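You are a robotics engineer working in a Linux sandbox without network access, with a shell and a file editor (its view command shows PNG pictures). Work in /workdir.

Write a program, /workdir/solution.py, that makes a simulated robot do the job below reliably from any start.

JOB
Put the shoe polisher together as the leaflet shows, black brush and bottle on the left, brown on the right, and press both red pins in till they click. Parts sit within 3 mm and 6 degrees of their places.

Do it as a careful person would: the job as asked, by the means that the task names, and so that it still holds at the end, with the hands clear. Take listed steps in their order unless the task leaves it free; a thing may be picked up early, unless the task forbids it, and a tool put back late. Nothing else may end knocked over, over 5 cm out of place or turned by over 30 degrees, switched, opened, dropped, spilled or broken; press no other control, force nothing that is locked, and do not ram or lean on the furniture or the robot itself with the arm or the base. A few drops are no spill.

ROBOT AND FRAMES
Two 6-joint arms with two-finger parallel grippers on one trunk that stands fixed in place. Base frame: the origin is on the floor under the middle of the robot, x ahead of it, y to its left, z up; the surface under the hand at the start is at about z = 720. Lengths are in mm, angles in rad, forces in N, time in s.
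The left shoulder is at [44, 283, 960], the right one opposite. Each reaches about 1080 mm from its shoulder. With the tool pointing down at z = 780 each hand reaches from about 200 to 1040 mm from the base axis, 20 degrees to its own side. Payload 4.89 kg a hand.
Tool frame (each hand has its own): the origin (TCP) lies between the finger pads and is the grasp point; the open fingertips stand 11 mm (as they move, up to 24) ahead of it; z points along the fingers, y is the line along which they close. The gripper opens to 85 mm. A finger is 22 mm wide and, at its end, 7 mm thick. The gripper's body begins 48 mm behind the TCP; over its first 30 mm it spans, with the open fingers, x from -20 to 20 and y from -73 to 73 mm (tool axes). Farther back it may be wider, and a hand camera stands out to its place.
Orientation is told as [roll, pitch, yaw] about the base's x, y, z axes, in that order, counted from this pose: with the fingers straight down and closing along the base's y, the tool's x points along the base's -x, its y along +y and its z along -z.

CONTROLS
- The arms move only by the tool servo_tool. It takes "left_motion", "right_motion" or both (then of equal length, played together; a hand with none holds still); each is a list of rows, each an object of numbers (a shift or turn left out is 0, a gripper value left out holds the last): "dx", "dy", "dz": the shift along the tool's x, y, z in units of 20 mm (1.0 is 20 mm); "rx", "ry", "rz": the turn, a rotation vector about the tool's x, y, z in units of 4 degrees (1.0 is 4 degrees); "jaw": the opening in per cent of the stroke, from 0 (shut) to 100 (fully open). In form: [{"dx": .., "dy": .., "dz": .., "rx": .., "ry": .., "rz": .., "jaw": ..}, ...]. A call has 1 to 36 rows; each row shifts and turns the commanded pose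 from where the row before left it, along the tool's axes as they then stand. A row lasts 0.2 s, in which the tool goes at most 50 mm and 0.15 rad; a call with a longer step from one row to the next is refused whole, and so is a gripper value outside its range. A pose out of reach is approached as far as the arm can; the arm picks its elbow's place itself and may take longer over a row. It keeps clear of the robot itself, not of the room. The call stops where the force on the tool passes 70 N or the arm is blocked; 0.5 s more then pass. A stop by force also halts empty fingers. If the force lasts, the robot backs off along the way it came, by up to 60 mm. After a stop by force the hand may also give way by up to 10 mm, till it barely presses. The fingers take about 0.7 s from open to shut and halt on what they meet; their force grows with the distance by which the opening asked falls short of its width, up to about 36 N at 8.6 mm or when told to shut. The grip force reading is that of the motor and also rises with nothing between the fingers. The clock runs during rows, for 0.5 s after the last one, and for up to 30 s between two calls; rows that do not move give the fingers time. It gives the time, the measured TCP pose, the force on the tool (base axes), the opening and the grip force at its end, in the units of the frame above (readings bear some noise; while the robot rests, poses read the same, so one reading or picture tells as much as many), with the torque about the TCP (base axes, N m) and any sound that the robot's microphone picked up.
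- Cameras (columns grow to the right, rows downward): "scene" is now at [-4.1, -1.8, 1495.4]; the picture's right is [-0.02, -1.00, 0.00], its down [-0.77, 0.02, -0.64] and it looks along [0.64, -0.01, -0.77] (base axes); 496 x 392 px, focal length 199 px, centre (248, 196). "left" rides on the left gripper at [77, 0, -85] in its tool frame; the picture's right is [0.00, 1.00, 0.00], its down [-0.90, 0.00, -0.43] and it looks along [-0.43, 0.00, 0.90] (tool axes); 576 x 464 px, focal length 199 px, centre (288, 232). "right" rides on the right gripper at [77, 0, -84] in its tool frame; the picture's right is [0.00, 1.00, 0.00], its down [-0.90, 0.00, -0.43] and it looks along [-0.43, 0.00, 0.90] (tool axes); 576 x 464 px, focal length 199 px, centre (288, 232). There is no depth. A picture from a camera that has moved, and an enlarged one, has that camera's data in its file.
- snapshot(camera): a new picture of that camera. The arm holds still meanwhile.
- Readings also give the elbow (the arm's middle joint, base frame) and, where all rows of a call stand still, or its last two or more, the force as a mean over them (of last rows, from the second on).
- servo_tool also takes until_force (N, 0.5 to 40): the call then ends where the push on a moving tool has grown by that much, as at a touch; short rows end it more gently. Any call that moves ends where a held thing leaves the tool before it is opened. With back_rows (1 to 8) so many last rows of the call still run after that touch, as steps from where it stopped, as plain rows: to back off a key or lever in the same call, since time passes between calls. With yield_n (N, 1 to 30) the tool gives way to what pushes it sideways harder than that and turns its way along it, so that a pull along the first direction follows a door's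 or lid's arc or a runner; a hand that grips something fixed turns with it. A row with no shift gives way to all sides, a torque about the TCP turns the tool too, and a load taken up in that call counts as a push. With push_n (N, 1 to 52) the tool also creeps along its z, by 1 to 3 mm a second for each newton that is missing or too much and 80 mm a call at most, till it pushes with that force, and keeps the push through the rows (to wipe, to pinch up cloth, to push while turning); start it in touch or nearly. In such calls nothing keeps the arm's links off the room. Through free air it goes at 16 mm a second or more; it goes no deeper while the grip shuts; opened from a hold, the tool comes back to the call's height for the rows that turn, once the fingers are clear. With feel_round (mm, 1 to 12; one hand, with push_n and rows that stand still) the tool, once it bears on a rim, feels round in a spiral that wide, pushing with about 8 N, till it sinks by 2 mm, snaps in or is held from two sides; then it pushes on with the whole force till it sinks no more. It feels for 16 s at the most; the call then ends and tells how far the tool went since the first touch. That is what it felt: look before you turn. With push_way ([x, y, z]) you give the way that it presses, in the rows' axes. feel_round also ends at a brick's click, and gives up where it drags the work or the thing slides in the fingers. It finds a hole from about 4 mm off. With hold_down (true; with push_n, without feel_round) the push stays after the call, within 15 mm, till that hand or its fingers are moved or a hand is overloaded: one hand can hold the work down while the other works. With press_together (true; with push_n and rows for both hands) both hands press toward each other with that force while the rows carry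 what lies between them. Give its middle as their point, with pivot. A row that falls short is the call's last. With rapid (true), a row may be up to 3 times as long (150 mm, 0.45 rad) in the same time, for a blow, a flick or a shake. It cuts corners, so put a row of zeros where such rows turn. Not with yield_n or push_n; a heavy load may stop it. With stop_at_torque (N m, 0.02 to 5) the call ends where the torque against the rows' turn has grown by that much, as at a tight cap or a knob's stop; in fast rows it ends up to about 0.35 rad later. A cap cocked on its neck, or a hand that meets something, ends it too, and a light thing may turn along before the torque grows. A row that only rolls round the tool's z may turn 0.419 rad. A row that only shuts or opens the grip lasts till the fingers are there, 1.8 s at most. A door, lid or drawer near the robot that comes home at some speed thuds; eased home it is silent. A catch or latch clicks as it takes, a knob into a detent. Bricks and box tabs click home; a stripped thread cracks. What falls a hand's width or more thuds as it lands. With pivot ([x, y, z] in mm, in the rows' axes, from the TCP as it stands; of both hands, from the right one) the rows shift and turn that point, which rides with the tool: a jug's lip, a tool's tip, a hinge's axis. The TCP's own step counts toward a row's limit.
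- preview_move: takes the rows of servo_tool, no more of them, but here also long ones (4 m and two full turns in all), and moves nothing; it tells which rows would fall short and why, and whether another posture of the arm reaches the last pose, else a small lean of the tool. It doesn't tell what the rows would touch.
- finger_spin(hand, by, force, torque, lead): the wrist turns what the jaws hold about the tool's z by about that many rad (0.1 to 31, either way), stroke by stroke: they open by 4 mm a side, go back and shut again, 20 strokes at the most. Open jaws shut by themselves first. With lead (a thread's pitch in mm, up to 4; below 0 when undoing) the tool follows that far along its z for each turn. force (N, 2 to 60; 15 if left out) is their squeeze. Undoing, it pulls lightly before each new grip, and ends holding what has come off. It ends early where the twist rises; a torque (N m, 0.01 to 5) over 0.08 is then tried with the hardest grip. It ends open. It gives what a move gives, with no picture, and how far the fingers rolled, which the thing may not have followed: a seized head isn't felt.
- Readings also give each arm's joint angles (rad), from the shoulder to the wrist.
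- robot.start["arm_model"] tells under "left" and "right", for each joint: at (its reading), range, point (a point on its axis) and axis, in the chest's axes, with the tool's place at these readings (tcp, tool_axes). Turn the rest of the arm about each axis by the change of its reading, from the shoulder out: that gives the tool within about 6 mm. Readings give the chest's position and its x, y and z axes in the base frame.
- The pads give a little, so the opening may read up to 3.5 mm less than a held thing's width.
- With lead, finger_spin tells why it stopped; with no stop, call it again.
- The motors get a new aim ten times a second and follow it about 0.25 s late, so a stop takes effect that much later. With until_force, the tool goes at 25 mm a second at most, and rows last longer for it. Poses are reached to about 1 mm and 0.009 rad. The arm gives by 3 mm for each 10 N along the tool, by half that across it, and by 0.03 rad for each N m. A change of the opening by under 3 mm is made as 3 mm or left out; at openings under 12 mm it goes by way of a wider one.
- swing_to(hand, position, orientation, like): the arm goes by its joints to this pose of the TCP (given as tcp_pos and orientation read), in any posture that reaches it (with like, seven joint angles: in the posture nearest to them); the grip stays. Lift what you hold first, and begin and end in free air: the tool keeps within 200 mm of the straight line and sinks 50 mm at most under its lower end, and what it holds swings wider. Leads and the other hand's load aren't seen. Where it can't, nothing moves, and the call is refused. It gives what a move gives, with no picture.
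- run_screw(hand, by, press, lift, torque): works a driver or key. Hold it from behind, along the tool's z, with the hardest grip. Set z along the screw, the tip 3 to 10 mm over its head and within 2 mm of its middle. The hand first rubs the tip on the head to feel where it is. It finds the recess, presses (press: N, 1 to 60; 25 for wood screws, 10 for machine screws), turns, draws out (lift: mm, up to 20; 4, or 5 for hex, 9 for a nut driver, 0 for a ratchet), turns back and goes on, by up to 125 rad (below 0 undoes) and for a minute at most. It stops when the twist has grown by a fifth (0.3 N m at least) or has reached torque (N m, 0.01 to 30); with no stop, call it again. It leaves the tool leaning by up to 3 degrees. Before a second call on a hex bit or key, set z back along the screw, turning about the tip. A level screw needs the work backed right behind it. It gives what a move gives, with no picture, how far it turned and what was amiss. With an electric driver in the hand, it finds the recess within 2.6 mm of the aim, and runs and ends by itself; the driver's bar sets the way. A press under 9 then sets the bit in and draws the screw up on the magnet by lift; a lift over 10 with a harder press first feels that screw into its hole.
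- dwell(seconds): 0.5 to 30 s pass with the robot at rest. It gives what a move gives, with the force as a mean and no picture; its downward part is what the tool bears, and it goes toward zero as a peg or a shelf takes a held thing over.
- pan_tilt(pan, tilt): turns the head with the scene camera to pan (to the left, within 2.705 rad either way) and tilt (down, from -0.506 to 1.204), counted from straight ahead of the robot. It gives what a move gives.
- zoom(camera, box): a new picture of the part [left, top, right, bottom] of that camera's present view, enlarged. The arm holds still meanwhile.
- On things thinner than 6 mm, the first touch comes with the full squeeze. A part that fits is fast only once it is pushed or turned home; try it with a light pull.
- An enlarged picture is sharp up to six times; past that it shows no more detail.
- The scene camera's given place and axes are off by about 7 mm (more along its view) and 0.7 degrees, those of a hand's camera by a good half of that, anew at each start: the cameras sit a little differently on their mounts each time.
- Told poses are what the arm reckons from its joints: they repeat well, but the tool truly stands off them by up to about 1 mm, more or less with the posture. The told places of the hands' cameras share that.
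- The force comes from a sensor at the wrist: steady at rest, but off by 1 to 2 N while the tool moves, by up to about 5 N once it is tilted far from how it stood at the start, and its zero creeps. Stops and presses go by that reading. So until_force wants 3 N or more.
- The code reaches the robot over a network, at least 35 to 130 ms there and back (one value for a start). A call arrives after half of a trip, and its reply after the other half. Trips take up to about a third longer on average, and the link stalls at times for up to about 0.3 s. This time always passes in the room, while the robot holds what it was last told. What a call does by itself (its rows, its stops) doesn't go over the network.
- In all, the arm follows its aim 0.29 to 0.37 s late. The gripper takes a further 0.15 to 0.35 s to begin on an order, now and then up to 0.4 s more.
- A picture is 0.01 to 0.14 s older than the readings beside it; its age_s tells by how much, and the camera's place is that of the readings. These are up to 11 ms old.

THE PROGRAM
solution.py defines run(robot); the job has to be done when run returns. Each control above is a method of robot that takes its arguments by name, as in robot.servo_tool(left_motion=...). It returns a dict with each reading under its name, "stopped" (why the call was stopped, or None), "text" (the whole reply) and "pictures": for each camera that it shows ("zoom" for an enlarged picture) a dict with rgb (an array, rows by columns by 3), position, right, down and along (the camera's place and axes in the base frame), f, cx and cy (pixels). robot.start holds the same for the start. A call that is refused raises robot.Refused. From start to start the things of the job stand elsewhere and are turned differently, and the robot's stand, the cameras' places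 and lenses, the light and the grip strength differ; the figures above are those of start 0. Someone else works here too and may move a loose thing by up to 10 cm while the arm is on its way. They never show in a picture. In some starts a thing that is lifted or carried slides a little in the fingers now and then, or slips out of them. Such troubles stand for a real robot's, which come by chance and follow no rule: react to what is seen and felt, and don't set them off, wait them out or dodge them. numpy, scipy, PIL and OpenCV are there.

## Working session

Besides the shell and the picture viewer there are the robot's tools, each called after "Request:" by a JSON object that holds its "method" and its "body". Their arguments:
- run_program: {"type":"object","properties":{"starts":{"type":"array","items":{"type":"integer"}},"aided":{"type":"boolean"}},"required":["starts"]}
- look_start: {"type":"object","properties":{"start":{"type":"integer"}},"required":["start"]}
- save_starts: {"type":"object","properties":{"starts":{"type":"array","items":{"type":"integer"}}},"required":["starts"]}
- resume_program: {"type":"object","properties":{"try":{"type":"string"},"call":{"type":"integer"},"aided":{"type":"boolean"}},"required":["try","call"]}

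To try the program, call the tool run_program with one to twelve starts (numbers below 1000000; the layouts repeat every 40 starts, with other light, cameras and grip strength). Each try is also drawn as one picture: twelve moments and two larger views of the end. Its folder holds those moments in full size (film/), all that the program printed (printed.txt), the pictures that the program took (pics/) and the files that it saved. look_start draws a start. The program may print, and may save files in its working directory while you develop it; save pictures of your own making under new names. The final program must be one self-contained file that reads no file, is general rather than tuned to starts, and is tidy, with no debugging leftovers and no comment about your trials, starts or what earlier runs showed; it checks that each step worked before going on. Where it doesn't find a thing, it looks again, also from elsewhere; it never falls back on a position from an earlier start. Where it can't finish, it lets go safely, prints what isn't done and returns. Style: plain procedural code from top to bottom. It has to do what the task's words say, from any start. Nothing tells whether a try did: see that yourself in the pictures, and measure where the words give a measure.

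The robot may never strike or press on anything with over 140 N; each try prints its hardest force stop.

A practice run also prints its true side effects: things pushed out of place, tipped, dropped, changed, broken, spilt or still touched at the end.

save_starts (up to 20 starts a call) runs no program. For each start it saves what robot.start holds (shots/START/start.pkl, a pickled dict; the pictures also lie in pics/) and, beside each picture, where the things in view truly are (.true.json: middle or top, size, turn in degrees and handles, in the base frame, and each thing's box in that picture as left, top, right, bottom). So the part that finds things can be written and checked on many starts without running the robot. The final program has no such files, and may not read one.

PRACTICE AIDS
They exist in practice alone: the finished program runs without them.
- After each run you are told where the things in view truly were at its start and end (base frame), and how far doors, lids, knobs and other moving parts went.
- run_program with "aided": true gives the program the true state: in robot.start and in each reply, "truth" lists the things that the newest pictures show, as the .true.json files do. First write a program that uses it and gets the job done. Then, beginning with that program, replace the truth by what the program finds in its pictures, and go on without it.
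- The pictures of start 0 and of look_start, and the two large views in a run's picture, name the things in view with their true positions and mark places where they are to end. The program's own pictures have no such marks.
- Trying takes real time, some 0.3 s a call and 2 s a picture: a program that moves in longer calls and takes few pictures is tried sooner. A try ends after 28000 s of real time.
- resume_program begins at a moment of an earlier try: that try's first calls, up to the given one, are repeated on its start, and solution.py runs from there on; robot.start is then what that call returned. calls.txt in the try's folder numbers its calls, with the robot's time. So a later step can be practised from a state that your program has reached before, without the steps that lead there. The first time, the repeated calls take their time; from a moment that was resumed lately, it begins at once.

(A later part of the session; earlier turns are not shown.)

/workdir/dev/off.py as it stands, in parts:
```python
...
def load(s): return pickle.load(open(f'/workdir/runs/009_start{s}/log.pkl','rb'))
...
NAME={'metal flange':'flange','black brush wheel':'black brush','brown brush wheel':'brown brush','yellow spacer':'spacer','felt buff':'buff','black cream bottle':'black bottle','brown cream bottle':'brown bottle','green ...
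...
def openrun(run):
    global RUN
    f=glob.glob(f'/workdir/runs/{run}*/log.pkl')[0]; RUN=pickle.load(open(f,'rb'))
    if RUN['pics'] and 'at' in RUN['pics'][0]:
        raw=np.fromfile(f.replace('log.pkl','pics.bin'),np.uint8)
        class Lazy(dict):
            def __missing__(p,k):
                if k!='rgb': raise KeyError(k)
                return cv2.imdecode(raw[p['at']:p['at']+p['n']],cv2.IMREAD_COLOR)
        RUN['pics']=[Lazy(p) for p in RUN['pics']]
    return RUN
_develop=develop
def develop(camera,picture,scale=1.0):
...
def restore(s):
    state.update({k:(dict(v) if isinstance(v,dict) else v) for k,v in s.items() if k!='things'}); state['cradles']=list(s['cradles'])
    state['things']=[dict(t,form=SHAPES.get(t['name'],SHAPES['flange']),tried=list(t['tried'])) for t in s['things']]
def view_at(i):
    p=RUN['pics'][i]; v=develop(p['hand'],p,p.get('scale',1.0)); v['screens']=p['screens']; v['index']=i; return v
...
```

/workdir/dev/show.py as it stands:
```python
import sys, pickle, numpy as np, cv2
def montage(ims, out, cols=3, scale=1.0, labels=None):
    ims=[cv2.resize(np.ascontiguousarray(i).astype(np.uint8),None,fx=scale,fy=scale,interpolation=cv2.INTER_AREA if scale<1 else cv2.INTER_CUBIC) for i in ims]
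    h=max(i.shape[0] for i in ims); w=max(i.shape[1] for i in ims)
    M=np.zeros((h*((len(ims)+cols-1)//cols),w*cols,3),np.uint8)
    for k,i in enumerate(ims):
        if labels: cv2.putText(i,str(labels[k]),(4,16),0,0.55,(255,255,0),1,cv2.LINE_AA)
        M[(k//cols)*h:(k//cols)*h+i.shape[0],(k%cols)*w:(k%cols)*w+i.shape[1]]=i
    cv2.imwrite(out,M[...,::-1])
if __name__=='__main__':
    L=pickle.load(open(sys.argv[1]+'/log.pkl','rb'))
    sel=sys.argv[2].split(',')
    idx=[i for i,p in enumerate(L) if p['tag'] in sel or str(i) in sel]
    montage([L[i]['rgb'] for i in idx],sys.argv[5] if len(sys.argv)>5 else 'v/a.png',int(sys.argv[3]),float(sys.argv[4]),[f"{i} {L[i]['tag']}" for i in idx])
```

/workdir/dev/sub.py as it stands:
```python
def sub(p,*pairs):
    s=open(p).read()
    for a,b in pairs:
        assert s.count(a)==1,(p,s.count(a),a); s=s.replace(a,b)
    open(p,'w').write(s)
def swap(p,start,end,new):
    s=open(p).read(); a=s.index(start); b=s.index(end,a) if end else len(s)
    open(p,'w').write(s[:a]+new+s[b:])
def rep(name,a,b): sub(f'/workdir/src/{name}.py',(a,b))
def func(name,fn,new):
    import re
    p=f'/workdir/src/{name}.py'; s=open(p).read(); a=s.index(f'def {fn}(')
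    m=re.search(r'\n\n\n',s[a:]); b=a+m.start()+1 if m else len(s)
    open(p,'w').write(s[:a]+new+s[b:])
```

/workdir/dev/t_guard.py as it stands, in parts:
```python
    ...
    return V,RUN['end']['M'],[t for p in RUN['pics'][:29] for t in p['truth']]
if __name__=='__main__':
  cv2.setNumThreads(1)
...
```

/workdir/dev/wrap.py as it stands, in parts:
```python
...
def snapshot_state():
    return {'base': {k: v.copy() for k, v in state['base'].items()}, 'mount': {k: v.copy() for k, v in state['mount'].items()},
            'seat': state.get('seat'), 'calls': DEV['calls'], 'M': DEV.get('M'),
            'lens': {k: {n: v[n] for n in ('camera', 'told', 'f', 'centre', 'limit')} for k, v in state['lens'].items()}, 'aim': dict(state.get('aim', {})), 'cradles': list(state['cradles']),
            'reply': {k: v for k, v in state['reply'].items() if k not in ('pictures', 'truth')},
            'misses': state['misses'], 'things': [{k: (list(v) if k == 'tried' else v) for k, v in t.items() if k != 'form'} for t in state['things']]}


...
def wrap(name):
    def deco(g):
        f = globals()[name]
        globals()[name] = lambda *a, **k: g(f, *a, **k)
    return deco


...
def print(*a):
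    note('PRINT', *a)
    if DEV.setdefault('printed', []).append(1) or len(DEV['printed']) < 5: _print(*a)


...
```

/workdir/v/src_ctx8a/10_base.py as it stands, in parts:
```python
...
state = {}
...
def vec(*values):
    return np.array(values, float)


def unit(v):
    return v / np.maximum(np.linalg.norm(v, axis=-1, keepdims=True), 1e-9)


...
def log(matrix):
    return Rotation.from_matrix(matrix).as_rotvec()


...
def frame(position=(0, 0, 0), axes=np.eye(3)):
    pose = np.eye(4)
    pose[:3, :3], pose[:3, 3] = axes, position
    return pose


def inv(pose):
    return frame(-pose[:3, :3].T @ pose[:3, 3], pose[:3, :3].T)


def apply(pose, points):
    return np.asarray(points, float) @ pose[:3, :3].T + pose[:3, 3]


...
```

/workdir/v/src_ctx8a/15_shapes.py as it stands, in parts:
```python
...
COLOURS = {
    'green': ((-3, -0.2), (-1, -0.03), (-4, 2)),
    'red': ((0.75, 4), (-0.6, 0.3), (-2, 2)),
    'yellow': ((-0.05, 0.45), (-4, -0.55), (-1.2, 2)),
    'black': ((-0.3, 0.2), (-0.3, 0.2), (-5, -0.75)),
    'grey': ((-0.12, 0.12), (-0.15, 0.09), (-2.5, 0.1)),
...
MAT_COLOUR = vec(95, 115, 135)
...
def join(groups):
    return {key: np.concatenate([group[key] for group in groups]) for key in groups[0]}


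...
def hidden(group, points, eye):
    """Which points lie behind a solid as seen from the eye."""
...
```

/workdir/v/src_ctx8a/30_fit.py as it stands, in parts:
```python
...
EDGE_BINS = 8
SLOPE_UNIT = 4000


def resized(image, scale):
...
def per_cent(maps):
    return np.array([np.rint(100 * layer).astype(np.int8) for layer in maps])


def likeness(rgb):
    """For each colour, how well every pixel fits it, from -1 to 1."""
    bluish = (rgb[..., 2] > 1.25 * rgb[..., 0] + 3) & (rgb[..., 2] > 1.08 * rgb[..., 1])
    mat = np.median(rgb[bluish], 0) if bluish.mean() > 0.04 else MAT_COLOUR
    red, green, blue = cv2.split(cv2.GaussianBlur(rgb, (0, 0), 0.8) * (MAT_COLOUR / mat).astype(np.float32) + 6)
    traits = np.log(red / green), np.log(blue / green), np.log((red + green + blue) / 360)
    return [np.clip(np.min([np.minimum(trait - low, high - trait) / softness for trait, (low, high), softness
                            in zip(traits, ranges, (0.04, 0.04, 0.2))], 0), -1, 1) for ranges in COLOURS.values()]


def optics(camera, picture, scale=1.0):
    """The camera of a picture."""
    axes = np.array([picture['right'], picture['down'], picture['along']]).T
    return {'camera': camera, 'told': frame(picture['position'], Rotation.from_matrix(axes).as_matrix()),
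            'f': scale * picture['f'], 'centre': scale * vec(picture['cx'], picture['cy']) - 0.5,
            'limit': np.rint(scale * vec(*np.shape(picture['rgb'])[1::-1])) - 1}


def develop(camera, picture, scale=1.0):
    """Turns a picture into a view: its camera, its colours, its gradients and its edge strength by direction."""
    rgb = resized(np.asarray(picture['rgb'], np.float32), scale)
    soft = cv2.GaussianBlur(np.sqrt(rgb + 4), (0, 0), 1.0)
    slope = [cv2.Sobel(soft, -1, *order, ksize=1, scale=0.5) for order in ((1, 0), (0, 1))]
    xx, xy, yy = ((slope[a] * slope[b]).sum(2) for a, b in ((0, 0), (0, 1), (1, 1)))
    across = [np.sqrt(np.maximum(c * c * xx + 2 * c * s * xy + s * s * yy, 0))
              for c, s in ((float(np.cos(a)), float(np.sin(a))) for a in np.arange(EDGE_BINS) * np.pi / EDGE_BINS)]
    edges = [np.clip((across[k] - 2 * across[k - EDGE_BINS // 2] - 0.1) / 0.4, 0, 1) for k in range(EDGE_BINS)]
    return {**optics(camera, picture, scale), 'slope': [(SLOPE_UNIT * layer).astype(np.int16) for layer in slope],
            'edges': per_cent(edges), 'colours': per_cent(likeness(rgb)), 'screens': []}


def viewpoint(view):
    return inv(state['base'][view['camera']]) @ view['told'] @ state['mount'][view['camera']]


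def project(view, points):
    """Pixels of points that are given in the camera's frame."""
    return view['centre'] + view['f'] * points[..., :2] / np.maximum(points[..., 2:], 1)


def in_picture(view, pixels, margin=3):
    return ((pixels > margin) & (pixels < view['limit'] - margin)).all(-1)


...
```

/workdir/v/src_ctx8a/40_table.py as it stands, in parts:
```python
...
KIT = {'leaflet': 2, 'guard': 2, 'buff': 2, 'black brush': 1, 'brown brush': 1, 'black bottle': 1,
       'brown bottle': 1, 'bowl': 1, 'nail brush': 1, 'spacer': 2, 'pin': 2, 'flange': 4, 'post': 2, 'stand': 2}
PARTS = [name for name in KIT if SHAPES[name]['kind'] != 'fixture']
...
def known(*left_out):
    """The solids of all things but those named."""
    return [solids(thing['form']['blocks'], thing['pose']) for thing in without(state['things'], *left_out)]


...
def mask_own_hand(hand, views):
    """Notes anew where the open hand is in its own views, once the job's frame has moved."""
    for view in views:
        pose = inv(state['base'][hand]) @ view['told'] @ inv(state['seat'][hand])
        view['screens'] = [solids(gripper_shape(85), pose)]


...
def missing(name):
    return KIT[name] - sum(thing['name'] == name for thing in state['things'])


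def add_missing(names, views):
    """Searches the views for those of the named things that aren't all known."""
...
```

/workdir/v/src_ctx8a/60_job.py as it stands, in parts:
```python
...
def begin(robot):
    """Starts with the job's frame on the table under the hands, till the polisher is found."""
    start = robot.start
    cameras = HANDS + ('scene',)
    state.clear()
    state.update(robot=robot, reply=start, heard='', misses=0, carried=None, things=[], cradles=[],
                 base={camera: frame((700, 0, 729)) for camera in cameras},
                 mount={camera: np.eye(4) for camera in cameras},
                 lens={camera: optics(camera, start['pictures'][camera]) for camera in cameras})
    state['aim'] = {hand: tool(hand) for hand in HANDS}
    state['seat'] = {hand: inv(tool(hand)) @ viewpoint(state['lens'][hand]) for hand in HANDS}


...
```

View /workdir/v/a.png

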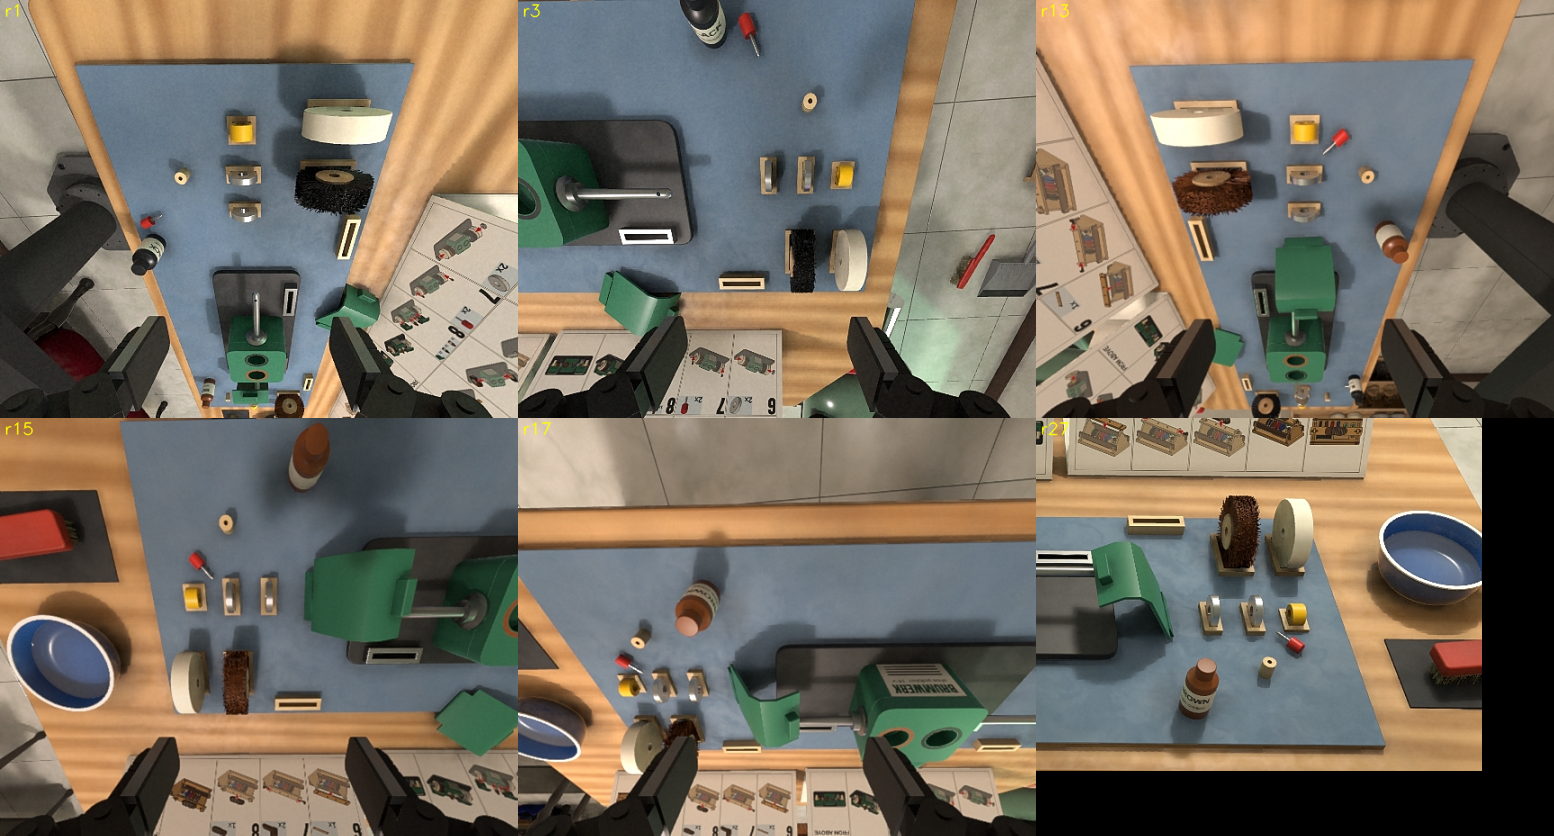

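```bash
cd /workdir; export OMP_NUM_THREADS=1; cat > v/t.py <<'EOF'
exec(open('/workdir/dev/off.py').read())
for run in ('031_start95','031_start91','031_start97','031_start93','031_start90'):
    openrun(run); print(run)
    for i in (1,3,5,13,15,17,25,27):
        p=RUN['pics'][i]; rgb=np.asarray(p['rgb'],np.float32)
        bluish = (rgb[..., 2] > 1.25 * rgb[..., 0] + 3) & (rgb[..., 2] > 1.08 * rgb[..., 1])
        mat=np.median(rgb[bluish],0)
        restore(RUN['pics'][30]['state']); v=view_at(i)
        pts=np.array([[x,y,0] for x in range(-180,160,10) for y in range(-440,441,10)],float)
        seen=apply(inv(viewpoint(v)),pts); px=project(v,seen); ok=in_picture(v,px)&(seen[:,2]>25)
        ok[ok]=~hidden(join(known()+v['screens']),pts[ok],viewpoint(v)[:3,3])
        c=rgb[px[ok,1].astype(int),px[ok,0].astype(int)]
        print(' ',i,p['hand'],'share %.2f'%bluish.mean(),mat,'true',np.median(c,0),ok.sum())
EOF
timeout 300 python3 v/t.py
```

```text
031_start95
  1 left share 0.13 [110. 128. 144.] true [118. 137. 153.] 1761
  3 left share 0.23 [102. 120. 136.] true [102. 117. 130.] 1172
  5 left share 0.17 [110. 129. 146.] true [111. 128. 143.] 1241
  13 right share 0.00 [102. 118. 131.] true [108. 119. 129.] 1875
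  15 right share 0.02 [ 70.  79. 110.] true [ 97. 107. 115.] 1123
  17 right share 0.01 [44. 58. 89.] true [116. 126. 134.] 1193
  25 scene share 0.02 [101. 120. 130.] true [104.  121.5 130. ] 910
  27 scene share 0.03 [72. 83. 98.] true [110. 126. 134.] 891
031_start91
  1 left share 0.00 [59. 71. 77.] true [100. 114. 120.] 1775
  3 left share 0.01 [ 98. 116. 126.] true [ 98. 111. 115.] 1067
  5 left share 0.00 [ 91. 108. 117.] true [ 95. 109. 114.] 1164
  13 right share 0.00 [ 87. 102. 113.] true [ 95. 107. 114.] 1549
  15 right share 0.02 [ 79.  90. 122.] true [103. 115. 123.] 1059
  17 right share 0.00 [42. 55. 80.] true [103. 114. 121.] 1147
  25 scene share 0.00 [ 7. 11. 13.] true [ 98. 114. 117.] 896
  27 scene share 0.02 [54. 63. 84.] true [106. 120. 122.] 854
031_start97
  1 left share 0.00 [ 96. 113. 124.] true [ 98. 112. 119.] 1824
  3 left share 0.00 [ 89. 105. 115.] true [ 95. 107. 113.] 1017
  5 left share 0.00 [ 96. 113. 124.] true [ 98. 111. 117.] 1202
  13 right share 0.00 [ 87. 102. 112.] true [ 91. 104. 112.] 1895
  15 right share 0.03 [ 72.  85. 119.] true [ 98. 111. 119.] 1103
  17 right share 0.01 [43. 56. 84.] true [105. 117. 124.] 1206
  25 scene share 0.00 [15.  19.5 22.5] true [102. 112. 118.] 912
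  27 scene share 0.02 [52. 63. 90.] true [107. 116. 120.] 939
031_start93
  1 left share 0.23 [107. 127. 151.] true [111. 132. 156.] 1832
  3 left share 0.33 [113. 135. 160.] true [113. 133. 156.] 1033
  5 left share 0.30 [113. 135. 159.] true [113. 133. 157.] 1130
  13 right share 0.22 [119. 142. 159.] true [114. 136. 152.] 1841
  15 right share 0.35 [116. 137. 157.] true [120. 143. 159.] 1123
  17 right share 0.25 [114. 135. 150.] true [116. 136. 151.] 1242
  25 scene share 0.00 [nan nan nan] true [114. 125. 133.] 943
  27 scene share 0.02 [ 61.  80. 113.] true [120. 130. 138.] 924
031_start90
  1 left share 0.17 [ 87. 101. 117.] true [ 92. 106. 122.] 1650
  3 left share 0.26 [ 85.  99. 115.] true [ 85.  97. 111.] 1002
  5 left share 0.26 [ 87. 102. 118.] true [ 87. 101. 116.] 1103
  13 right share 0.23 [ 99. 117. 139.] true [ 95. 113. 134.] 1644
  15 right share 0.34 [ 95. 112. 137.] true [ 98. 115. 136.] 918
  17 right share 0.34 [109. 127. 150.] true [109. 127. 150.] 1030
  25 scene share 0.36 [ 97. 113. 134.] true [ 97. 113. 133.] 881
  27 scene share 0.31 [103. 119. 140.] true [104. 119. 140.] 809
numpy/_core/fromnumeric.py:3860: RuntimeWarning: Mean of empty slice.
  return _methods._mean(a, axis=axis, dtype=dtype,
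numpy/_core/_methods.py:136: RuntimeWarning: invalid value encountered in divide
  ret = um.true_divide(
```

Request:
{"method": "save_starts", "body": {"starts": [120,121,122,123,124,125,126,127,128,129,130,131,132,133,134,135,136,137,138,139]}}

```text
shots/120: start.pkl, pics/000_scene.true.json, pics/000_right.true.json, pics/000_left.true.json
shots/121: start.pkl, pics/000_scene.true.json, pics/000_right.true.json, pics/000_left.true.json
shots/122: start.pkl, pics/000_scene.true.json, pics/000_right.true.json, pics/000_left.true.json
shots/123: start.pkl, pics/000_scene.true.json, pics/000_right.true.json, pics/000_left.true.json
shots/124: start.pkl, pics/000_scene.true.json, pics/000_right.true.json, pics/000_left.true.json
shots/125: start.pkl, pics/000_scene.true.json, pics/000_right.true.json, pics/000_left.true.json
shots/126: start.pkl, pics/000_scene.true.json, pics/000_right.true.json, pics/000_left.true.json
shots/127: start.pkl, pics/000_scene.true.json, pics/000_right.true.json, pics/000_left.true.json
shots/128: start.pkl, pics/000_scene.true.json, pics/000_right.true.json, pics/000_left.true.json
shots/129: start.pkl, pics/000_scene.true.json, pics/000_right.true.json, pics/000_left.true.json
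shots/130: start.pkl, pics/000_scene.true.json, pics/000_right.true.json, pics/000_left.true.json
shots/131: start.pkl, pics/000_scene.true.json, pics/000_right.true.json, pics/000_left.true.json
shots/132: start.pkl, pics/000_scene.true.json, pics/000_right.true.json, pics/000_left.true.json
shots/133: start.pkl, pics/000_scene.true.json, pics/000_right.true.json, pics/000_left.true.json
shots/134: start.pkl, pics/000_scene.true.json, pics/000_right.true.json, pics/000_left.true.json
shots/135: start.pkl, pics/000_scene.true.json, pics/000_right.true.json, pics/000_left.true.json
shots/136: start.pkl, pics/000_scene.true.json, pics/000_right.true.json, pics/000_left.true.json
shots/137: start.pkl, pics/000_scene.true.json, pics/000_right.true.json, pics/000_left.true.json
shots/138: start.pkl, pics/000_scene.true.json, pics/000_right.true.json, pics/000_left.true.json
shots/139: start.pkl, pics/000_scene.true.json, pics/000_right.true.json, pics/000_left.true.json
```

Request:
{"method": "save_starts", "body": {"starts": [140,141,142,143,144,145,146,147,160,161,162,163,164,165,166,167,168,169,170,171]}}

```text
shots/140: start.pkl, pics/000_scene.true.json, pics/000_right.true.json, pics/000_left.true.json
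shots/141: start.pkl, pics/000_scene.true.json, pics/000_right.true.json, pics/000_left.true.json
shots/142: start.pkl, pics/000_scene.true.json, pics/000_right.true.json, pics/000_left.true.json
shots/143: start.pkl, pics/000_scene.true.json, pics/000_right.true.json, pics/000_left.true.json
shots/144: start.pkl, pics/000_scene.true.json, pics/000_right.true.json, pics/000_left.true.json
shots/145: start.pkl, pics/000_scene.true.json, pics/000_right.true.json, pics/000_left.true.json
shots/146: start.pkl, pics/000_scene.true.json, pics/000_right.true.json, pics/000_left.true.json
shots/147: start.pkl, pics/000_scene.true.json, pics/000_right.true.json, pics/000_left.true.json
shots/160: start.pkl, pics/000_scene.true.json, pics/000_right.true.json, pics/000_left.true.json
shots/161: start.pkl, pics/000_scene.true.json, pics/000_right.true.json, pics/000_left.true.json
shots/162: start.pkl, pics/000_scene.true.json, pics/000_right.true.json, pics/000_left.true.json
shots/163: start.pkl, pics/000_scene.true.json, pics/000_right.true.json, pics/000_left.true.json
shots/164: start.pkl, pics/000_scene.true.json, pics/000_right.true.json, pics/000_left.true.json
shots/165: start.pkl, pics/000_scene.true.json, pics/000_right.true.json, pics/000_left.true.json
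shots/166: start.pkl, pics/000_scene.true.json, pics/000_right.true.json, pics/000_left.true.json
shots/167: start.pkl, pics/000_scene.true.json, pics/000_right.true.json, pics/000_left.true.json
shots/168: start.pkl, pics/000_scene.true.json, pics/000_right.true.json, pics/000_left.true.json
shots/169: start.pkl, pics/000_scene.true.json, pics/000_right.true.json, pics/000_left.true.json
shots/170: start.pkl, pics/000_scene.true.json, pics/000_right.true.json, pics/000_left.true.json
shots/171: start.pkl, pics/000_scene.true.json, pics/000_right.true.json, pics/000_left.true.json
```

Request:
{"method": "save_starts", "body": {"starts": [172,173,174,175,176,177,178,179,180,181,182,183,184,185,186,187,200,201,202,203]}}

```text
shots/172: start.pkl, pics/000_scene.true.json, pics/000_right.true.json, pics/000_left.true.json
shots/173: start.pkl, pics/000_scene.true.json, pics/000_right.true.json, pics/000_left.true.json
shots/174: start.pkl, pics/000_scene.true.json, pics/000_right.true.json, pics/000_left.true.json
shots/175: start.pkl, pics/000_scene.true.json, pics/000_right.true.json, pics/000_left.true.json
shots/176: start.pkl, pics/000_scene.true.json, pics/000_right.true.json, pics/000_left.true.json
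shots/177: start.pkl, pics/000_scene.true.json, pics/000_right.true.json, pics/000_left.true.json
shots/178: start.pkl, pics/000_scene.true.json, pics/000_right.true.json, pics/000_left.true.json
shots/179: start.pkl, pics/000_scene.true.json, pics/000_right.true.json, pics/000_left.true.json
shots/180: start.pkl, pics/000_scene.true.json, pics/000_right.true.json, pics/000_left.true.json
shots/181: start.pkl, pics/000_scene.true.json, pics/000_right.true.json, pics/000_left.true.json
shots/182: start.pkl, pics/000_scene.true.json, pics/000_right.true.json, pics/000_left.true.json
shots/183: start.pkl, pics/000_scene.true.json, pics/000_right.true.json, pics/000_left.true.json
shots/184: start.pkl, pics/000_scene.true.json, pics/000_right.true.json, pics/000_left.true.json
shots/185: start.pkl, pics/000_scene.true.json, pics/000_right.true.json, pics/000_left.true.json
shots/186: start.pkl, pics/000_scene.true.json, pics/000_right.true.json, pics/000_left.true.json
shots/187: start.pkl, pics/000_scene.true.json, pics/000_right.true.json, pics/000_left.true.json
shots/200: start.pkl, pics/000_scene.true.json, pics/000_right.true.json, pics/000_left.true.json
shots/201: start.pkl, pics/000_scene.true.json, pics/000_right.true.json, pics/000_left.true.json
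shots/202: start.pkl, pics/000_scene.true.json, pics/000_right.true.json, pics/000_left.true.json
shots/203: start.pkl, pics/000_scene.true.json, pics/000_right.true.json, pics/000_left.true.json
```

```bash
cd /workdir; export OMP_NUM_THREADS=1; cat > dev/casts.py <<'EOF'
exec(open('/workdir/dev/off.py').read())
import json,os
rows=[];ims=[]
for d in sorted(glob.glob('/workdir/shots/*'),key=lambda d:int(d.split('/')[-1])):
    s=int(d.split('/')[-1]); st=pickle.load(open(d+'/start.pkl','rb'))
    T=json.load(open(d+'/pics/000_scene.true.json')); T=T if isinstance(T,list) else T.get('things',T)
    F=np.array([t['centre'] for t in T if 'spacer' in t['name']])
    if len(F)!=2: continue
    M=vec(F[:,0].mean()+15,F[:,1].mean(),729)
    state.update(base={c:frame(M) for c in st['pictures']},mount={c:np.eye(4) for c in st['pictures']})
    for c,p in st['pictures'].items():
        v=optics(c,p); rgb=np.asarray(p['rgb'],float)
        pts=np.array([[x,y,0] for x in range(-170,150,10) for y in range(-430,431,10) if abs(x)>95 or abs(y)>190],float)
        seen=apply(inv(viewpoint(v)),pts); px=project(v,seen); ok=in_picture(v,px)&(seen[:,2]>25)
        col=rgb[px[ok,1].astype(int),px[ok,0].astype(int)]; b=col[:,2]/(col[:,0]+6); lo,hi=np.percentile(b,[55,90]); m=np.median(col[(b>=lo)&(b<=hi)],0)
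        rows.append((s,c,m,ok.sum()))
A=np.array([[np.log(m[0]/m[1]),np.log(m[2]/m[1]),m.mean(),m[2]/m[0],n] for s,c,m,n in rows])
print(len(A)); print(np.percentile(A,[0,2,10,30,50,70,90,98,100],axis=0))
for k,name in enumerate(['r/g','b/g','bright','b/r']):
    o=np.argsort(A[:,k]); print(name,[(rows[i][0],rows[i][1][0],round(A[i,k],2)) for i in list(o[:5])+list(o[-5:])])
EOF
timeout 300 python3 dev/casts.py | sed 's/np.float64//g'
```

```text
240
[[  -0.32    0.05   74.33    1.19 1129.  ]
 [  -0.28    0.08   90.      1.25 1313.68]
 [  -0.23    0.11   99.3     1.31 1510.2 ]
 [  -0.21    0.13  110.67    1.37 1867.3 ]
 [  -0.19    0.15  117.17    1.41 2001.  ]
 [  -0.18    0.17  124.67    1.45 2043.  ]
 [  -0.16    0.19  137.7     1.51 2043.  ]
 [  -0.12    0.22  146.74    1.63 2043.  ]
 [  -0.1     0.24  170.67    1.75 2043.  ]]
r/g [(139, 'l', (-0.32)), (131, 's', (-0.29)), (180, 'l', (-0.28)), (164, 'l', (-0.28)), (127, 's', (-0.28)), (12, 'r', (-0.12)), (173, 's', (-0.12)), (184, 'l', (-0.12)), (168, 's', (-0.12)), (168, 'l', (-0.1))]
b/g [(165, 'l', (0.05)), (8, 'r', (0.05)), (10, 'r', (0.06)), (171, 's', (0.07)), (10, 'l', (0.07)), (138, 'l', (0.22)), (131, 'l', (0.23)), (164, 'l', (0.23)), (180, 'l', (0.24)), (139, 'l', (0.24))]
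bright [(1, 's', (74.33)), (19, 's', (85.33)), (131, 's', (86.67)), (202, 's', (87.33)), (180, 's', (90.0)), (127, 'l', (147.0)), (3, 'l', (148.0)), (7, 'r', (152.0)), (6, 'l', (154.67)), (170, 'r', (170.67))]
b/r [(165, 'l', (1.19)), (168, 'l', (1.23)), (184, 'l', (1.24)), (178, 's', (1.24)), (171, 's', (1.25)), (140, 's', (1.63)), (131, 's', (1.66)), (164, 'l', (1.67)), (180, 'l', (1.68)), (139, 'l', (1.75))]
```

```bash
cd /workdir; export OMP_NUM_THREADS=1; cat > v/e.py <<'EOF'
import sys; sys.path.insert(0,'/workdir/dev')
from sub import *
func('30_fit','likeness','''def mat_colour(view, rgb):
    """The mat's colour in a picture. A wide view first tells how this camera shows the mat in the present light."""
    seen = apply(inv(viewpoint(view)), MAT_SPOTS)
    pixels = project(view, seen)
    columns, rows = pixels[in_picture(view, pixels) & (seen[:, 2] > 25)].T.astype(int)
    if len(rows) > len(MAT_SPOTS) / 3:
        shades = rgb[rows, columns]
        blueness = shades[:, 2] / (shades[:, 0] + 20)
        state['mat'][view['camera']] = np.median(shades[blueness >= np.median(blueness)], 0)
    usual = state['mat'][view['camera']]
    tint = np.log((rgb + 1) / usual)
    alike = (np.ptp(tint, axis=2) < 0.12) & (abs(tint[..., 1]) < 0.7)
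    return np.median(rgb[alike], 0) if alike.mean() > 0.04 else usual


def likeness(view, rgb):
    """For each colour, how well every pixel fits it, from -1 to 1."""
    rgb = cv2.GaussianBlur(rgb, (0, 0), 0.8)
    red, green, blue = cv2.split(rgb * (MAT_COLOUR / mat_colour(view, rgb)).astype(np.float32) + 6)
    traits = np.log(red / green), np.log(blue / green), np.log((red + green + blue) / 360)
    return [np.clip(np.min([np.minimum(trait - low, high - trait) / softness for trait, (low, high), softness
                            in zip(traits, ranges, (0.04, 0.04, 0.2))], 0), -1, 1) for ranges in COLOURS.values()]
''')
rep('30_fit','''    return {**optics(camera, picture, scale), 'slope': [(SLOPE_UNIT * layer).astype(np.int16) for layer in slope],
            'edges': per_cent(edges), 'colours': per_cent(likeness(rgb)), 'screens': []}''','''    view = optics(camera, picture, scale)
    return {**view, 'slope': [(SLOPE_UNIT * layer).astype(np.int16) for layer in slope],
            'edges': per_cent(edges), 'colours': per_cent(likeness(view, rgb)), 'screens': []}''')
rep('30_fit','''SLOPE_UNIT = 4000
''','''SLOPE_UNIT = 4000
MAT_SPOTS = np.array([(x, y, 0) for x in range(-170, 160, 15) for y in range(-435, 436, 15)])
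''')
rep('60_job',"""                 mount={camera: np.eye(4) for camera in cameras},
""","""                 mount={camera: np.eye(4) for camera in cameras}, mat={camera: MAT_COLOUR for camera in cameras},
""")
sub('/workdir/dev/wrap.py',("'seat': state.get('seat'),","'seat': state.get('seat'), 'mat': dict(state['mat']),"))
sub('/workdir/dev/off.py',("""    return RUN
""","""    if 'mat' not in RUN['end']:
        restore(RUN['plans'][0] if RUN['plans'] else RUN['end']); state['mat']={c:MAT_COLOUR for c in state['base']}
        for p in RUN['pics'][:30]: mat_colour(optics(p['hand'],p),cv2.GaussianBlur(np.asarray(p['rgb'],np.float32),(0,0),0.8))
    return RUN
"""))
EOF
python3 v/e.py; cat dev/t_survey.py | head -40; ls runs | awk -F_ '{print $1}' | uniq -c | tail -14; ls -la runs/02[4-9]*/log.pkl | wc -l
```

```text
exec(open('/workdir/dev/off.py').read())
cv2.setNumThreads(1)
CAL=pickle.load(open('/workdir/dev/cal.pkl','rb')); ims=[]; verbose='-v' in sys.argv
for s in [int(a) for a in sys.argv[1:] if a[0]!='-']:
    L=load(s); M=true_machine(L); state.update(base=CAL[s][0],mount=CAL[s][1]); t=time.time()
    T={(NAME.get(t['name']),tuple(t['centre'])):t for p in L for t in p['truth']}
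    state['base']['scene']=frame((700,0,729)); state['mount']['scene']=np.eye(4)
    S=views_of(L,['scene']); R=seek(SHAPES['polisher'],S,[],(-300,-350),(300,350))
    if not R: print(s,'no polisher'); continue
    state['base']['scene']=state['base']['scene']@R[0][0]
    print(s,'polisher',round(R[0][1],2),state['base']['scene'][:3,3]-M,np.degrees(log(R[0][0][:3,:3])))
    V=views_of(L,['wide']); others=[solids(SHAPES['polisher']['blocks'])]; items=[]; out=''
    for n,c in (('leaflet',2),('guard',2),('buff',2),('black brush',1),('brown brush',1),('black bottle',1),('brown bottle',1),('spacer',2),('pin',2),('flange',4),('post',2),('stand',2)):
        state['trace']=[]
        R=seek(SHAPES[n],V+(S if n=='leaflet' else []),others,*{'leaflet':((200,-600),(450,400)),'guard':((-215,-560),(260,520)),'pin':((-215,-560),(235,520))}.get(n,((-180,-440),(165,440))),c); out+=f' |{n[:7]}'+('' if len(R)==c else ' MISSING')
        if verbose: print(n,*state['trace'],sep='\n   ')
        for pose,mark in R:
            c=apply(pose,Z*-10 if n=='pin' else Z*0); tt=[(np.linalg.norm(vec(*k[1])-M-c),v['tilt']) for k,v in T.items() if k[0]==n] 
            e,tilt=min(tt) if tt else (0,0); ti=degrees_between(pose[:3,2],Z)
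            out+=f" {mark:.2f}"+(f"(e{e:.0f} t{ti:.0f}/{tilt} {pose[:3,3].round()})" if e>3 or (tt and abs(abs(ti-90)-abs(tilt-90))>6) or n=='leaflet' else '')
            others.append(solids(SHAPES[n]['blocks'],pose)); items.append((SHAPES[n],pose))
    print(out,f'{time.time()-t:.0f}s')
    ims+=[overlay(v,items) for v in V]
montage(ims[:6],'/workdir/v/a.png',3,1)
      8 018
      6 019
      8 020
      1 021
     10 022
      6 023
      8 024
      1 025
      1 026
      1 027
      8 028
      8 029
      8 030
      8 031
27
```

```bash
cd /workdir; export OMP_NUM_THREADS=1; cat > dev/t_sv.py <<'EOF'
"""t_sv.py RUN... : replays the first search offline."""
exec(open('/workdir/dev/off.py').read())
cv2.setNumThreads(1)
_seek=seek
def seek(form,*a):
    out=_seek(form,*a); MARKS.extend(out); return out
def survey_views():
    P=RUN['pics']; restore(RUN['plans'][0]); state['things']=[t for t in state['things'] if t['name']=='polisher']; state['cradles']=[]
    V=[]
    for i,p in enumerate(P[:60]):
        if p['tag'].startswith('tour<calibration_tour') and p['f']<300 and (i==0 or not P[i-1]['tag'].startswith('tour') or P[i-1]['f']>=300 or P[i-1]['hand']!=p['hand']):
            v=view_at(i); mask_own_hand(p['hand'],[v]); V.append(v)
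        elif p['tag'].startswith(('head_views<survey','survey')): V.append(view_at(i))
    return V
if __name__=='__main__':
  for run in sys.argv[1:]:
    openrun(run); MARKS=[]; t=time.time(); V=survey_views(); add_missing(KIT,V)
    M=RUN['end']['M']; T=[t for v in V for t in RUN['pics'][v['index']]['truth'] or []]
    low={}; wrong=[]
    for th in state['things'][1:]:
        m=[mk for p,mk in MARKS if p is th['pose']][0]; low[th['name']]=min(low.get(th['name'],1),m)
        if th['name'] in PARTS and M is not None:
            p=apply(th['pose'],-10*Z*(th['name']=='pin')); e=min([np.linalg.norm(vec(*t['centre'])-M-p) for t in T if NAME.get(t['name'])==th['name']],default=99)
            if e>5: wrong.append((th['name'],int(e)))
    print(run[2:].replace('_start',':'),len(V),' '.join(f"{n[:2]}{n[6:8].strip() if ' ' in n else ''}{100*low[n]:.0f}" for n in KIT if n in low),'MISSING' if any(missing(n) for n in PARTS) else '',{n:missing(n) for n in KIT if missing(n)} or '',wrong or '',flush=True)
EOF
(timeout 550 python3 dev/t_sv.py 031_start9{0,1,2,3} > v/o1 2>&1 &  timeout 550 python3 dev/t_sv.py 031_start9{4,5,6,7} > v/o2 2>&1; wait); cat v/o1 v/o2
```

```text
1:90 12 le61 gu78 bu71 blbr59 brbr61 blbo62 brbo62 bo53 naru56 sp69 pi59 fl57 po66 st51  {'post': 1} [('brown bottle', 6)]
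1:91 12 le75 gu82 bu82 blbr69 brbr62 blbo77 brbo77 bo65 naru51 sp80 pi66 fl56 po71 st50   
1:92 12 le63 gu62 bu67 blbr65 brbr66 blbo66 brbo66 bo63 naru61 sp66 pi57 fl54 po64 st51  {'leaflet': 1, 'post': 1} [('guard', 6), ('brown brush', 10)]
1:93 12 le73 gu78 bu79 blbr66 brbr64 blbo78 brbo76 bo57 naru51 sp78 pi68 fl58  {'post': 2, 'stand': 2} 
1:94 12 le68 gu78 bu81 blbr67 brbr66 blbo77 brbo77 bo51 naru71 sp73 pi68 fl59 po71 st57  {'post': 1, 'stand': 1} 
1:95 12 le61 gu79 bu81 blbr67 brbr64 blbo82 brbo78 bo56 naru80 sp77 pi68 fl62 po66 st57  {'post': 1, 'stand': 1} 
1:96 17 le79 gu72 bu77 blbr61 brbr65 blbo63 brbo66 bo63 naru61 sp71 pi63 fl50 po58 st56 MISSING {'flange': 1, 'post': 1, 'stand': 1} [('flange', 5)]
1:97 12 le69 gu81 bu82 blbr63 brbr66 blbo72 brbo80 bo58 naru63 sp79 pi72 fl64 po71  {'post': 1, 'stand': 2} 
```

```bash
cd /workdir; export OMP_NUM_THREADS=1; cat > dev/t_col.py <<'EOF'
exec(open('/workdir/dev/t_sv.py').read().split("if __name__")[0])
out={}; marks={}
for run in sys.argv[2:]:
    openrun(run); V=survey_views(); restore(RUN['plans'][0])
    for v in V:
        rgb=cv2.GaussianBlur(v['rgb'].astype(np.float32),(0,0),0.8); bal=rgb*(MAT_COLOUR/mat_colour(v,rgb))+6
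        for th in state['things']:
            f=th['form']; sk=f['skin']; cam=viewpoint(v); pts=apply(th['pose'],sk[:,:3]); n=sk[:,3:6]@th['pose'][:3,:3].T
            seen=apply(inv(cam),pts); px=project(v,seen); ok=in_picture(v,px)&(seen[:,2]>25)&((unit(cam[:3,3]-pts)*n).sum(1)>0.5)
            if ok.sum()<5 or v['f']/seen[:,2].mean()<0.55: continue
            ok[ok]=~hidden(join(known()+state['cradles']+v['screens']),pts[ok],cam[:3,3])
            c=bal[np.rint(px[ok,1]).astype(int),np.rint(px[ok,0]).astype(int)]
            tr=np.c_[np.log(c[:,0]/c[:,1]),np.log(c[:,2]/c[:,1]),np.log(c.sum(1)/360)]
            for col in np.unique(sk[ok,7]):
                a=tr[sk[ok,7]==col]; out.setdefault((th['name'],list(COLOURS)[int(col)]),[]).append((run,v['camera'],a[np.random.permutation(len(a))[:60]]))
    print(run,[(t['name'],t['pose'][:3,3].round().tolist()) for t in state['things'] if t['name'] in('post','stand')][:3],flush=True)
pickle.dump(out,open(sys.argv[1],'wb'))
EOF
R=($(ls runs | grep -E '^0(28|29|30|31)')); (timeout 550 python3 dev/t_col.py v/c1.pkl ${R[@]:0:16} > v/o1 2>&1 &  timeout 550 python3 dev/t_col.py v/c2.pkl ${R[@]:16} > v/o2 2>&1; wait); cat v/o1 v/o2 | cut -c1-150 | head -14
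cat > v/t.py <<'EOF'
exec(open('/workdir/dev/off.py').read())
D={}
for f in ('v/c1.pkl','v/c2.pkl'):
    for k,v in pickle.load(open(f,'rb')).items(): D.setdefault(k,[]).extend(v)
for k,v in sorted(D.items(),key=lambda kv:kv[0][1]):
    a=np.vstack([x[2] for x in v]); per={}
    for r,c,x in v: per.setdefault((r,c),[]).append(x)
    med=np.array([np.median(np.vstack(x),0) for x in per.values() if len(np.vstack(x))>20])
    print(k,COLOURS[k[1]])
    for j in range(3): print('     px',np.percentile(a[:,j],[5,20,50,80,95]),' cam medians',np.percentile(med[:,j],[0,5,95,100]))
EOF
python3 v/t.py > v/o3; grep -A3 -E "flange|post|stand|buff|'pin', 'red|polisher', 'green|brush', 'b" v/o3
```

```text
028_start52 [('post', [-95.0, 340.0, 11.0]), ('stand', [145.0, 243.0, 8.0]), ('stand', [146.0, -243.0, 8.0])]
028_start53 [('post', [-95.0, 340.0, 11.0]), ('stand', [144.0, 242.0, 9.0]), ('post', [-95.0, -340.0, 11.0])]
028_start54 [('post', [-95.0, 340.0, 11.0]), ('post', [-95.0, -340.0, 11.0]), ('stand', [145.0, 243.0, 8.0])]
028_start57 [('post', [-95.0, 340.0, 11.0]), ('stand', [143.0, 241.0, 11.0]), ('post', [-95.0, -340.0, 11.0])]
028_start58 [('post', [-95.0, 340.0, 11.0]), ('post', [-95.0, -341.0, 10.0]), ('stand', [145.0, 243.0, 8.0])]
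028_start59 [('post', [-95.0, 340.0, 11.0]), ('stand', [144.0, 243.0, 9.0]), ('post', [-95.0, -340.0, 11.0])]
028_start81 [('post', [-95.0, 340.0, 11.0]), ('stand', [145.0, 243.0, 9.0]), ('post', [-95.0, -340.0, 11.0])]
028_start84 [('post', [-95.0, 340.0, 11.0]), ('stand', [145.0, 243.0, 9.0]), ('post', [-95.0, -340.0, 11.0])]
029_start20 [('post', [-95.0, 340.0, 11.0]), ('post', [-95.0, -340.0, 11.0]), ('stand', [145.0, 243.0, 9.0])]
029_start21 [('post', [-95.0, 340.0, 11.0]), ('stand', [145.0, 243.0, 8.0]), ('stand', [145.0, -243.0, 8.0])]
029_start22 [('post', [-95.0, 340.0, 11.0]), ('post', [-95.0, -341.0, 11.0])]
029_start23 [('post', [-95.0, 340.0, 11.0]), ('post', [-95.0, -340.0, 11.0]), ('stand', [145.0, 243.0, 9.0])]
029_start24 [('post', [-95.0, 340.0, 11.0]), ('stand', [144.0, 243.0, 9.0]), ('stand', [144.0, -243.0, 9.0])]
029_start25 [('post', [-95.0, 340.0, 11.0]), ('stand', [145.0, 243.0, 8.0]), ('post', [-95.0, -340.0, 11.0])]
('black brush', 'black') ((-0.3, 0.2), (-0.3, 0.2), (-5, -0.75))
     px [-0.14 -0.05  0.    0.05  0.14]  cam medians [-0.03 -0.02  0.02  0.04]
     px [-0.21 -0.06 -0.01  0.04  0.11]  cam medians [-0.05 -0.03  0.01  0.02]
     px [-2.49 -2.02 -1.64 -1.28 -0.45]  cam medians [-1.93 -1.88 -1.52 -1.13]
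--
('nail brush', 'black') ((-0.3, 0.2), (-0.3, 0.2), (-5, -0.75))
     px [-0.04 -0.01  0.02  0.11  0.42]  cam medians [0.02 0.03 0.07 0.07]
     px [-0.4  -0.34 -0.24 -0.05  0.  ]  cam medians [-0.27 -0.27 -0.15 -0.14]
     px [-1.87 -1.62 -1.26 -1.   -0.7 ]  cam medians [-1.55 -1.55 -1.28 -1.26]
--
('brown brush', 'brown') ((0.32, 0.8), (-0.9, -0.15), (-3, 0.1))
     px [-0.    0.33  0.46  0.53  0.61]  cam medians [0.4  0.42 0.49 0.51]
     px [-0.62 -0.51 -0.4  -0.25  0.07]  cam medians [-0.46 -0.43 -0.34 -0.27]
     px [-2.07 -1.62 -1.13 -0.79 -0.42]  cam medians [-1.41 -1.36 -1.03 -0.98]
--
('polisher', 'green') ((-3, -0.2), (-1, -0.03), (-4, 2))
     px [-0.88 -0.73 -0.61 -0.26  0.01]  cam medians [-0.71 -0.68 -0.38 -0.33]
     px [-0.35 -0.28 -0.23 -0.14 -0.07]  cam medians [-0.27 -0.25 -0.16 -0.13]
     px [-1.49 -1.14 -0.78 -0.19 -0.01]  cam medians [-1.02 -0.99 -0.23 -0.11]
--
('flange', 'metal') ((-0.12, 0.13), (-0.22, 0.08), (-0.5, 2))
     px [-0.08 -0.04 -0.01  0.02  0.06]  cam medians [-0.09 -0.03  0.01  0.01]
     px [-0.11 -0.07 -0.03  0.02  0.06]  cam medians [-0.07 -0.06 -0.    0.04]
     px [-0.31 -0.23 -0.07  0.24  0.66]  cam medians [-0.22 -0.2  -0.    0.55]
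--
('pin', 'red') ((0.75, 4), (-0.6, 0.3), (-2, 2))
     px [0.42 0.78 1.04 1.2  1.28]  cam medians [0.78 0.88 1.15 1.19]
     px [-0.18 -0.13 -0.07  0.01  0.1 ]  cam medians [-0.26 -0.13 -0.03 -0.01]
     px [-1.04 -0.58 -0.27 -0.12  0.03]  cam medians [-0.69 -0.54 -0.2  -0.16]
--
('buff', 'white') ((-0.11, 0.12), (-0.27, 0.03), (-0.5, 2))
     px [-0.03  0.01  0.03  0.04  0.06]  cam medians [-0.03  0.01  0.04  0.04]
     px [-0.21 -0.13 -0.1  -0.07 -0.01]  cam medians [-0.12 -0.11 -0.08 -0.01]
     px [-0.23  0.09  0.44  0.63  0.71]  cam medians [0.24 0.34 0.55 0.6 ]
--
('post', 'wood') ((0.1, 0.33), (-0.6, -0.18), (-0.8, 2))
     px [-0.01  0.07  0.11  0.14  0.16]  cam medians [0.02 0.08 0.13 0.15]
     px [-0.32 -0.27 -0.23 -0.18 -0.06]  cam medians [-0.3  -0.26 -0.2  -0.14]
     px [-0.85 -0.66 -0.19  0.41  0.48]  cam medians [-0.6  -0.55  0.34  0.36]
('stand', 'wood') ((0.1, 0.33), (-0.6, -0.18), (-0.8, 2))
     px [-0.01  0.06  0.1   0.14  0.22]  cam medians [0.06 0.07 0.11 0.12]
     px [-0.47 -0.29 -0.22 -0.17 -0.09]  cam medians [-0.26 -0.25 -0.2  -0.16]
     px [-1.02 -0.75 -0.52  0.48  0.56]  cam medians [-0.82 -0.78  0.19  0.49]
```

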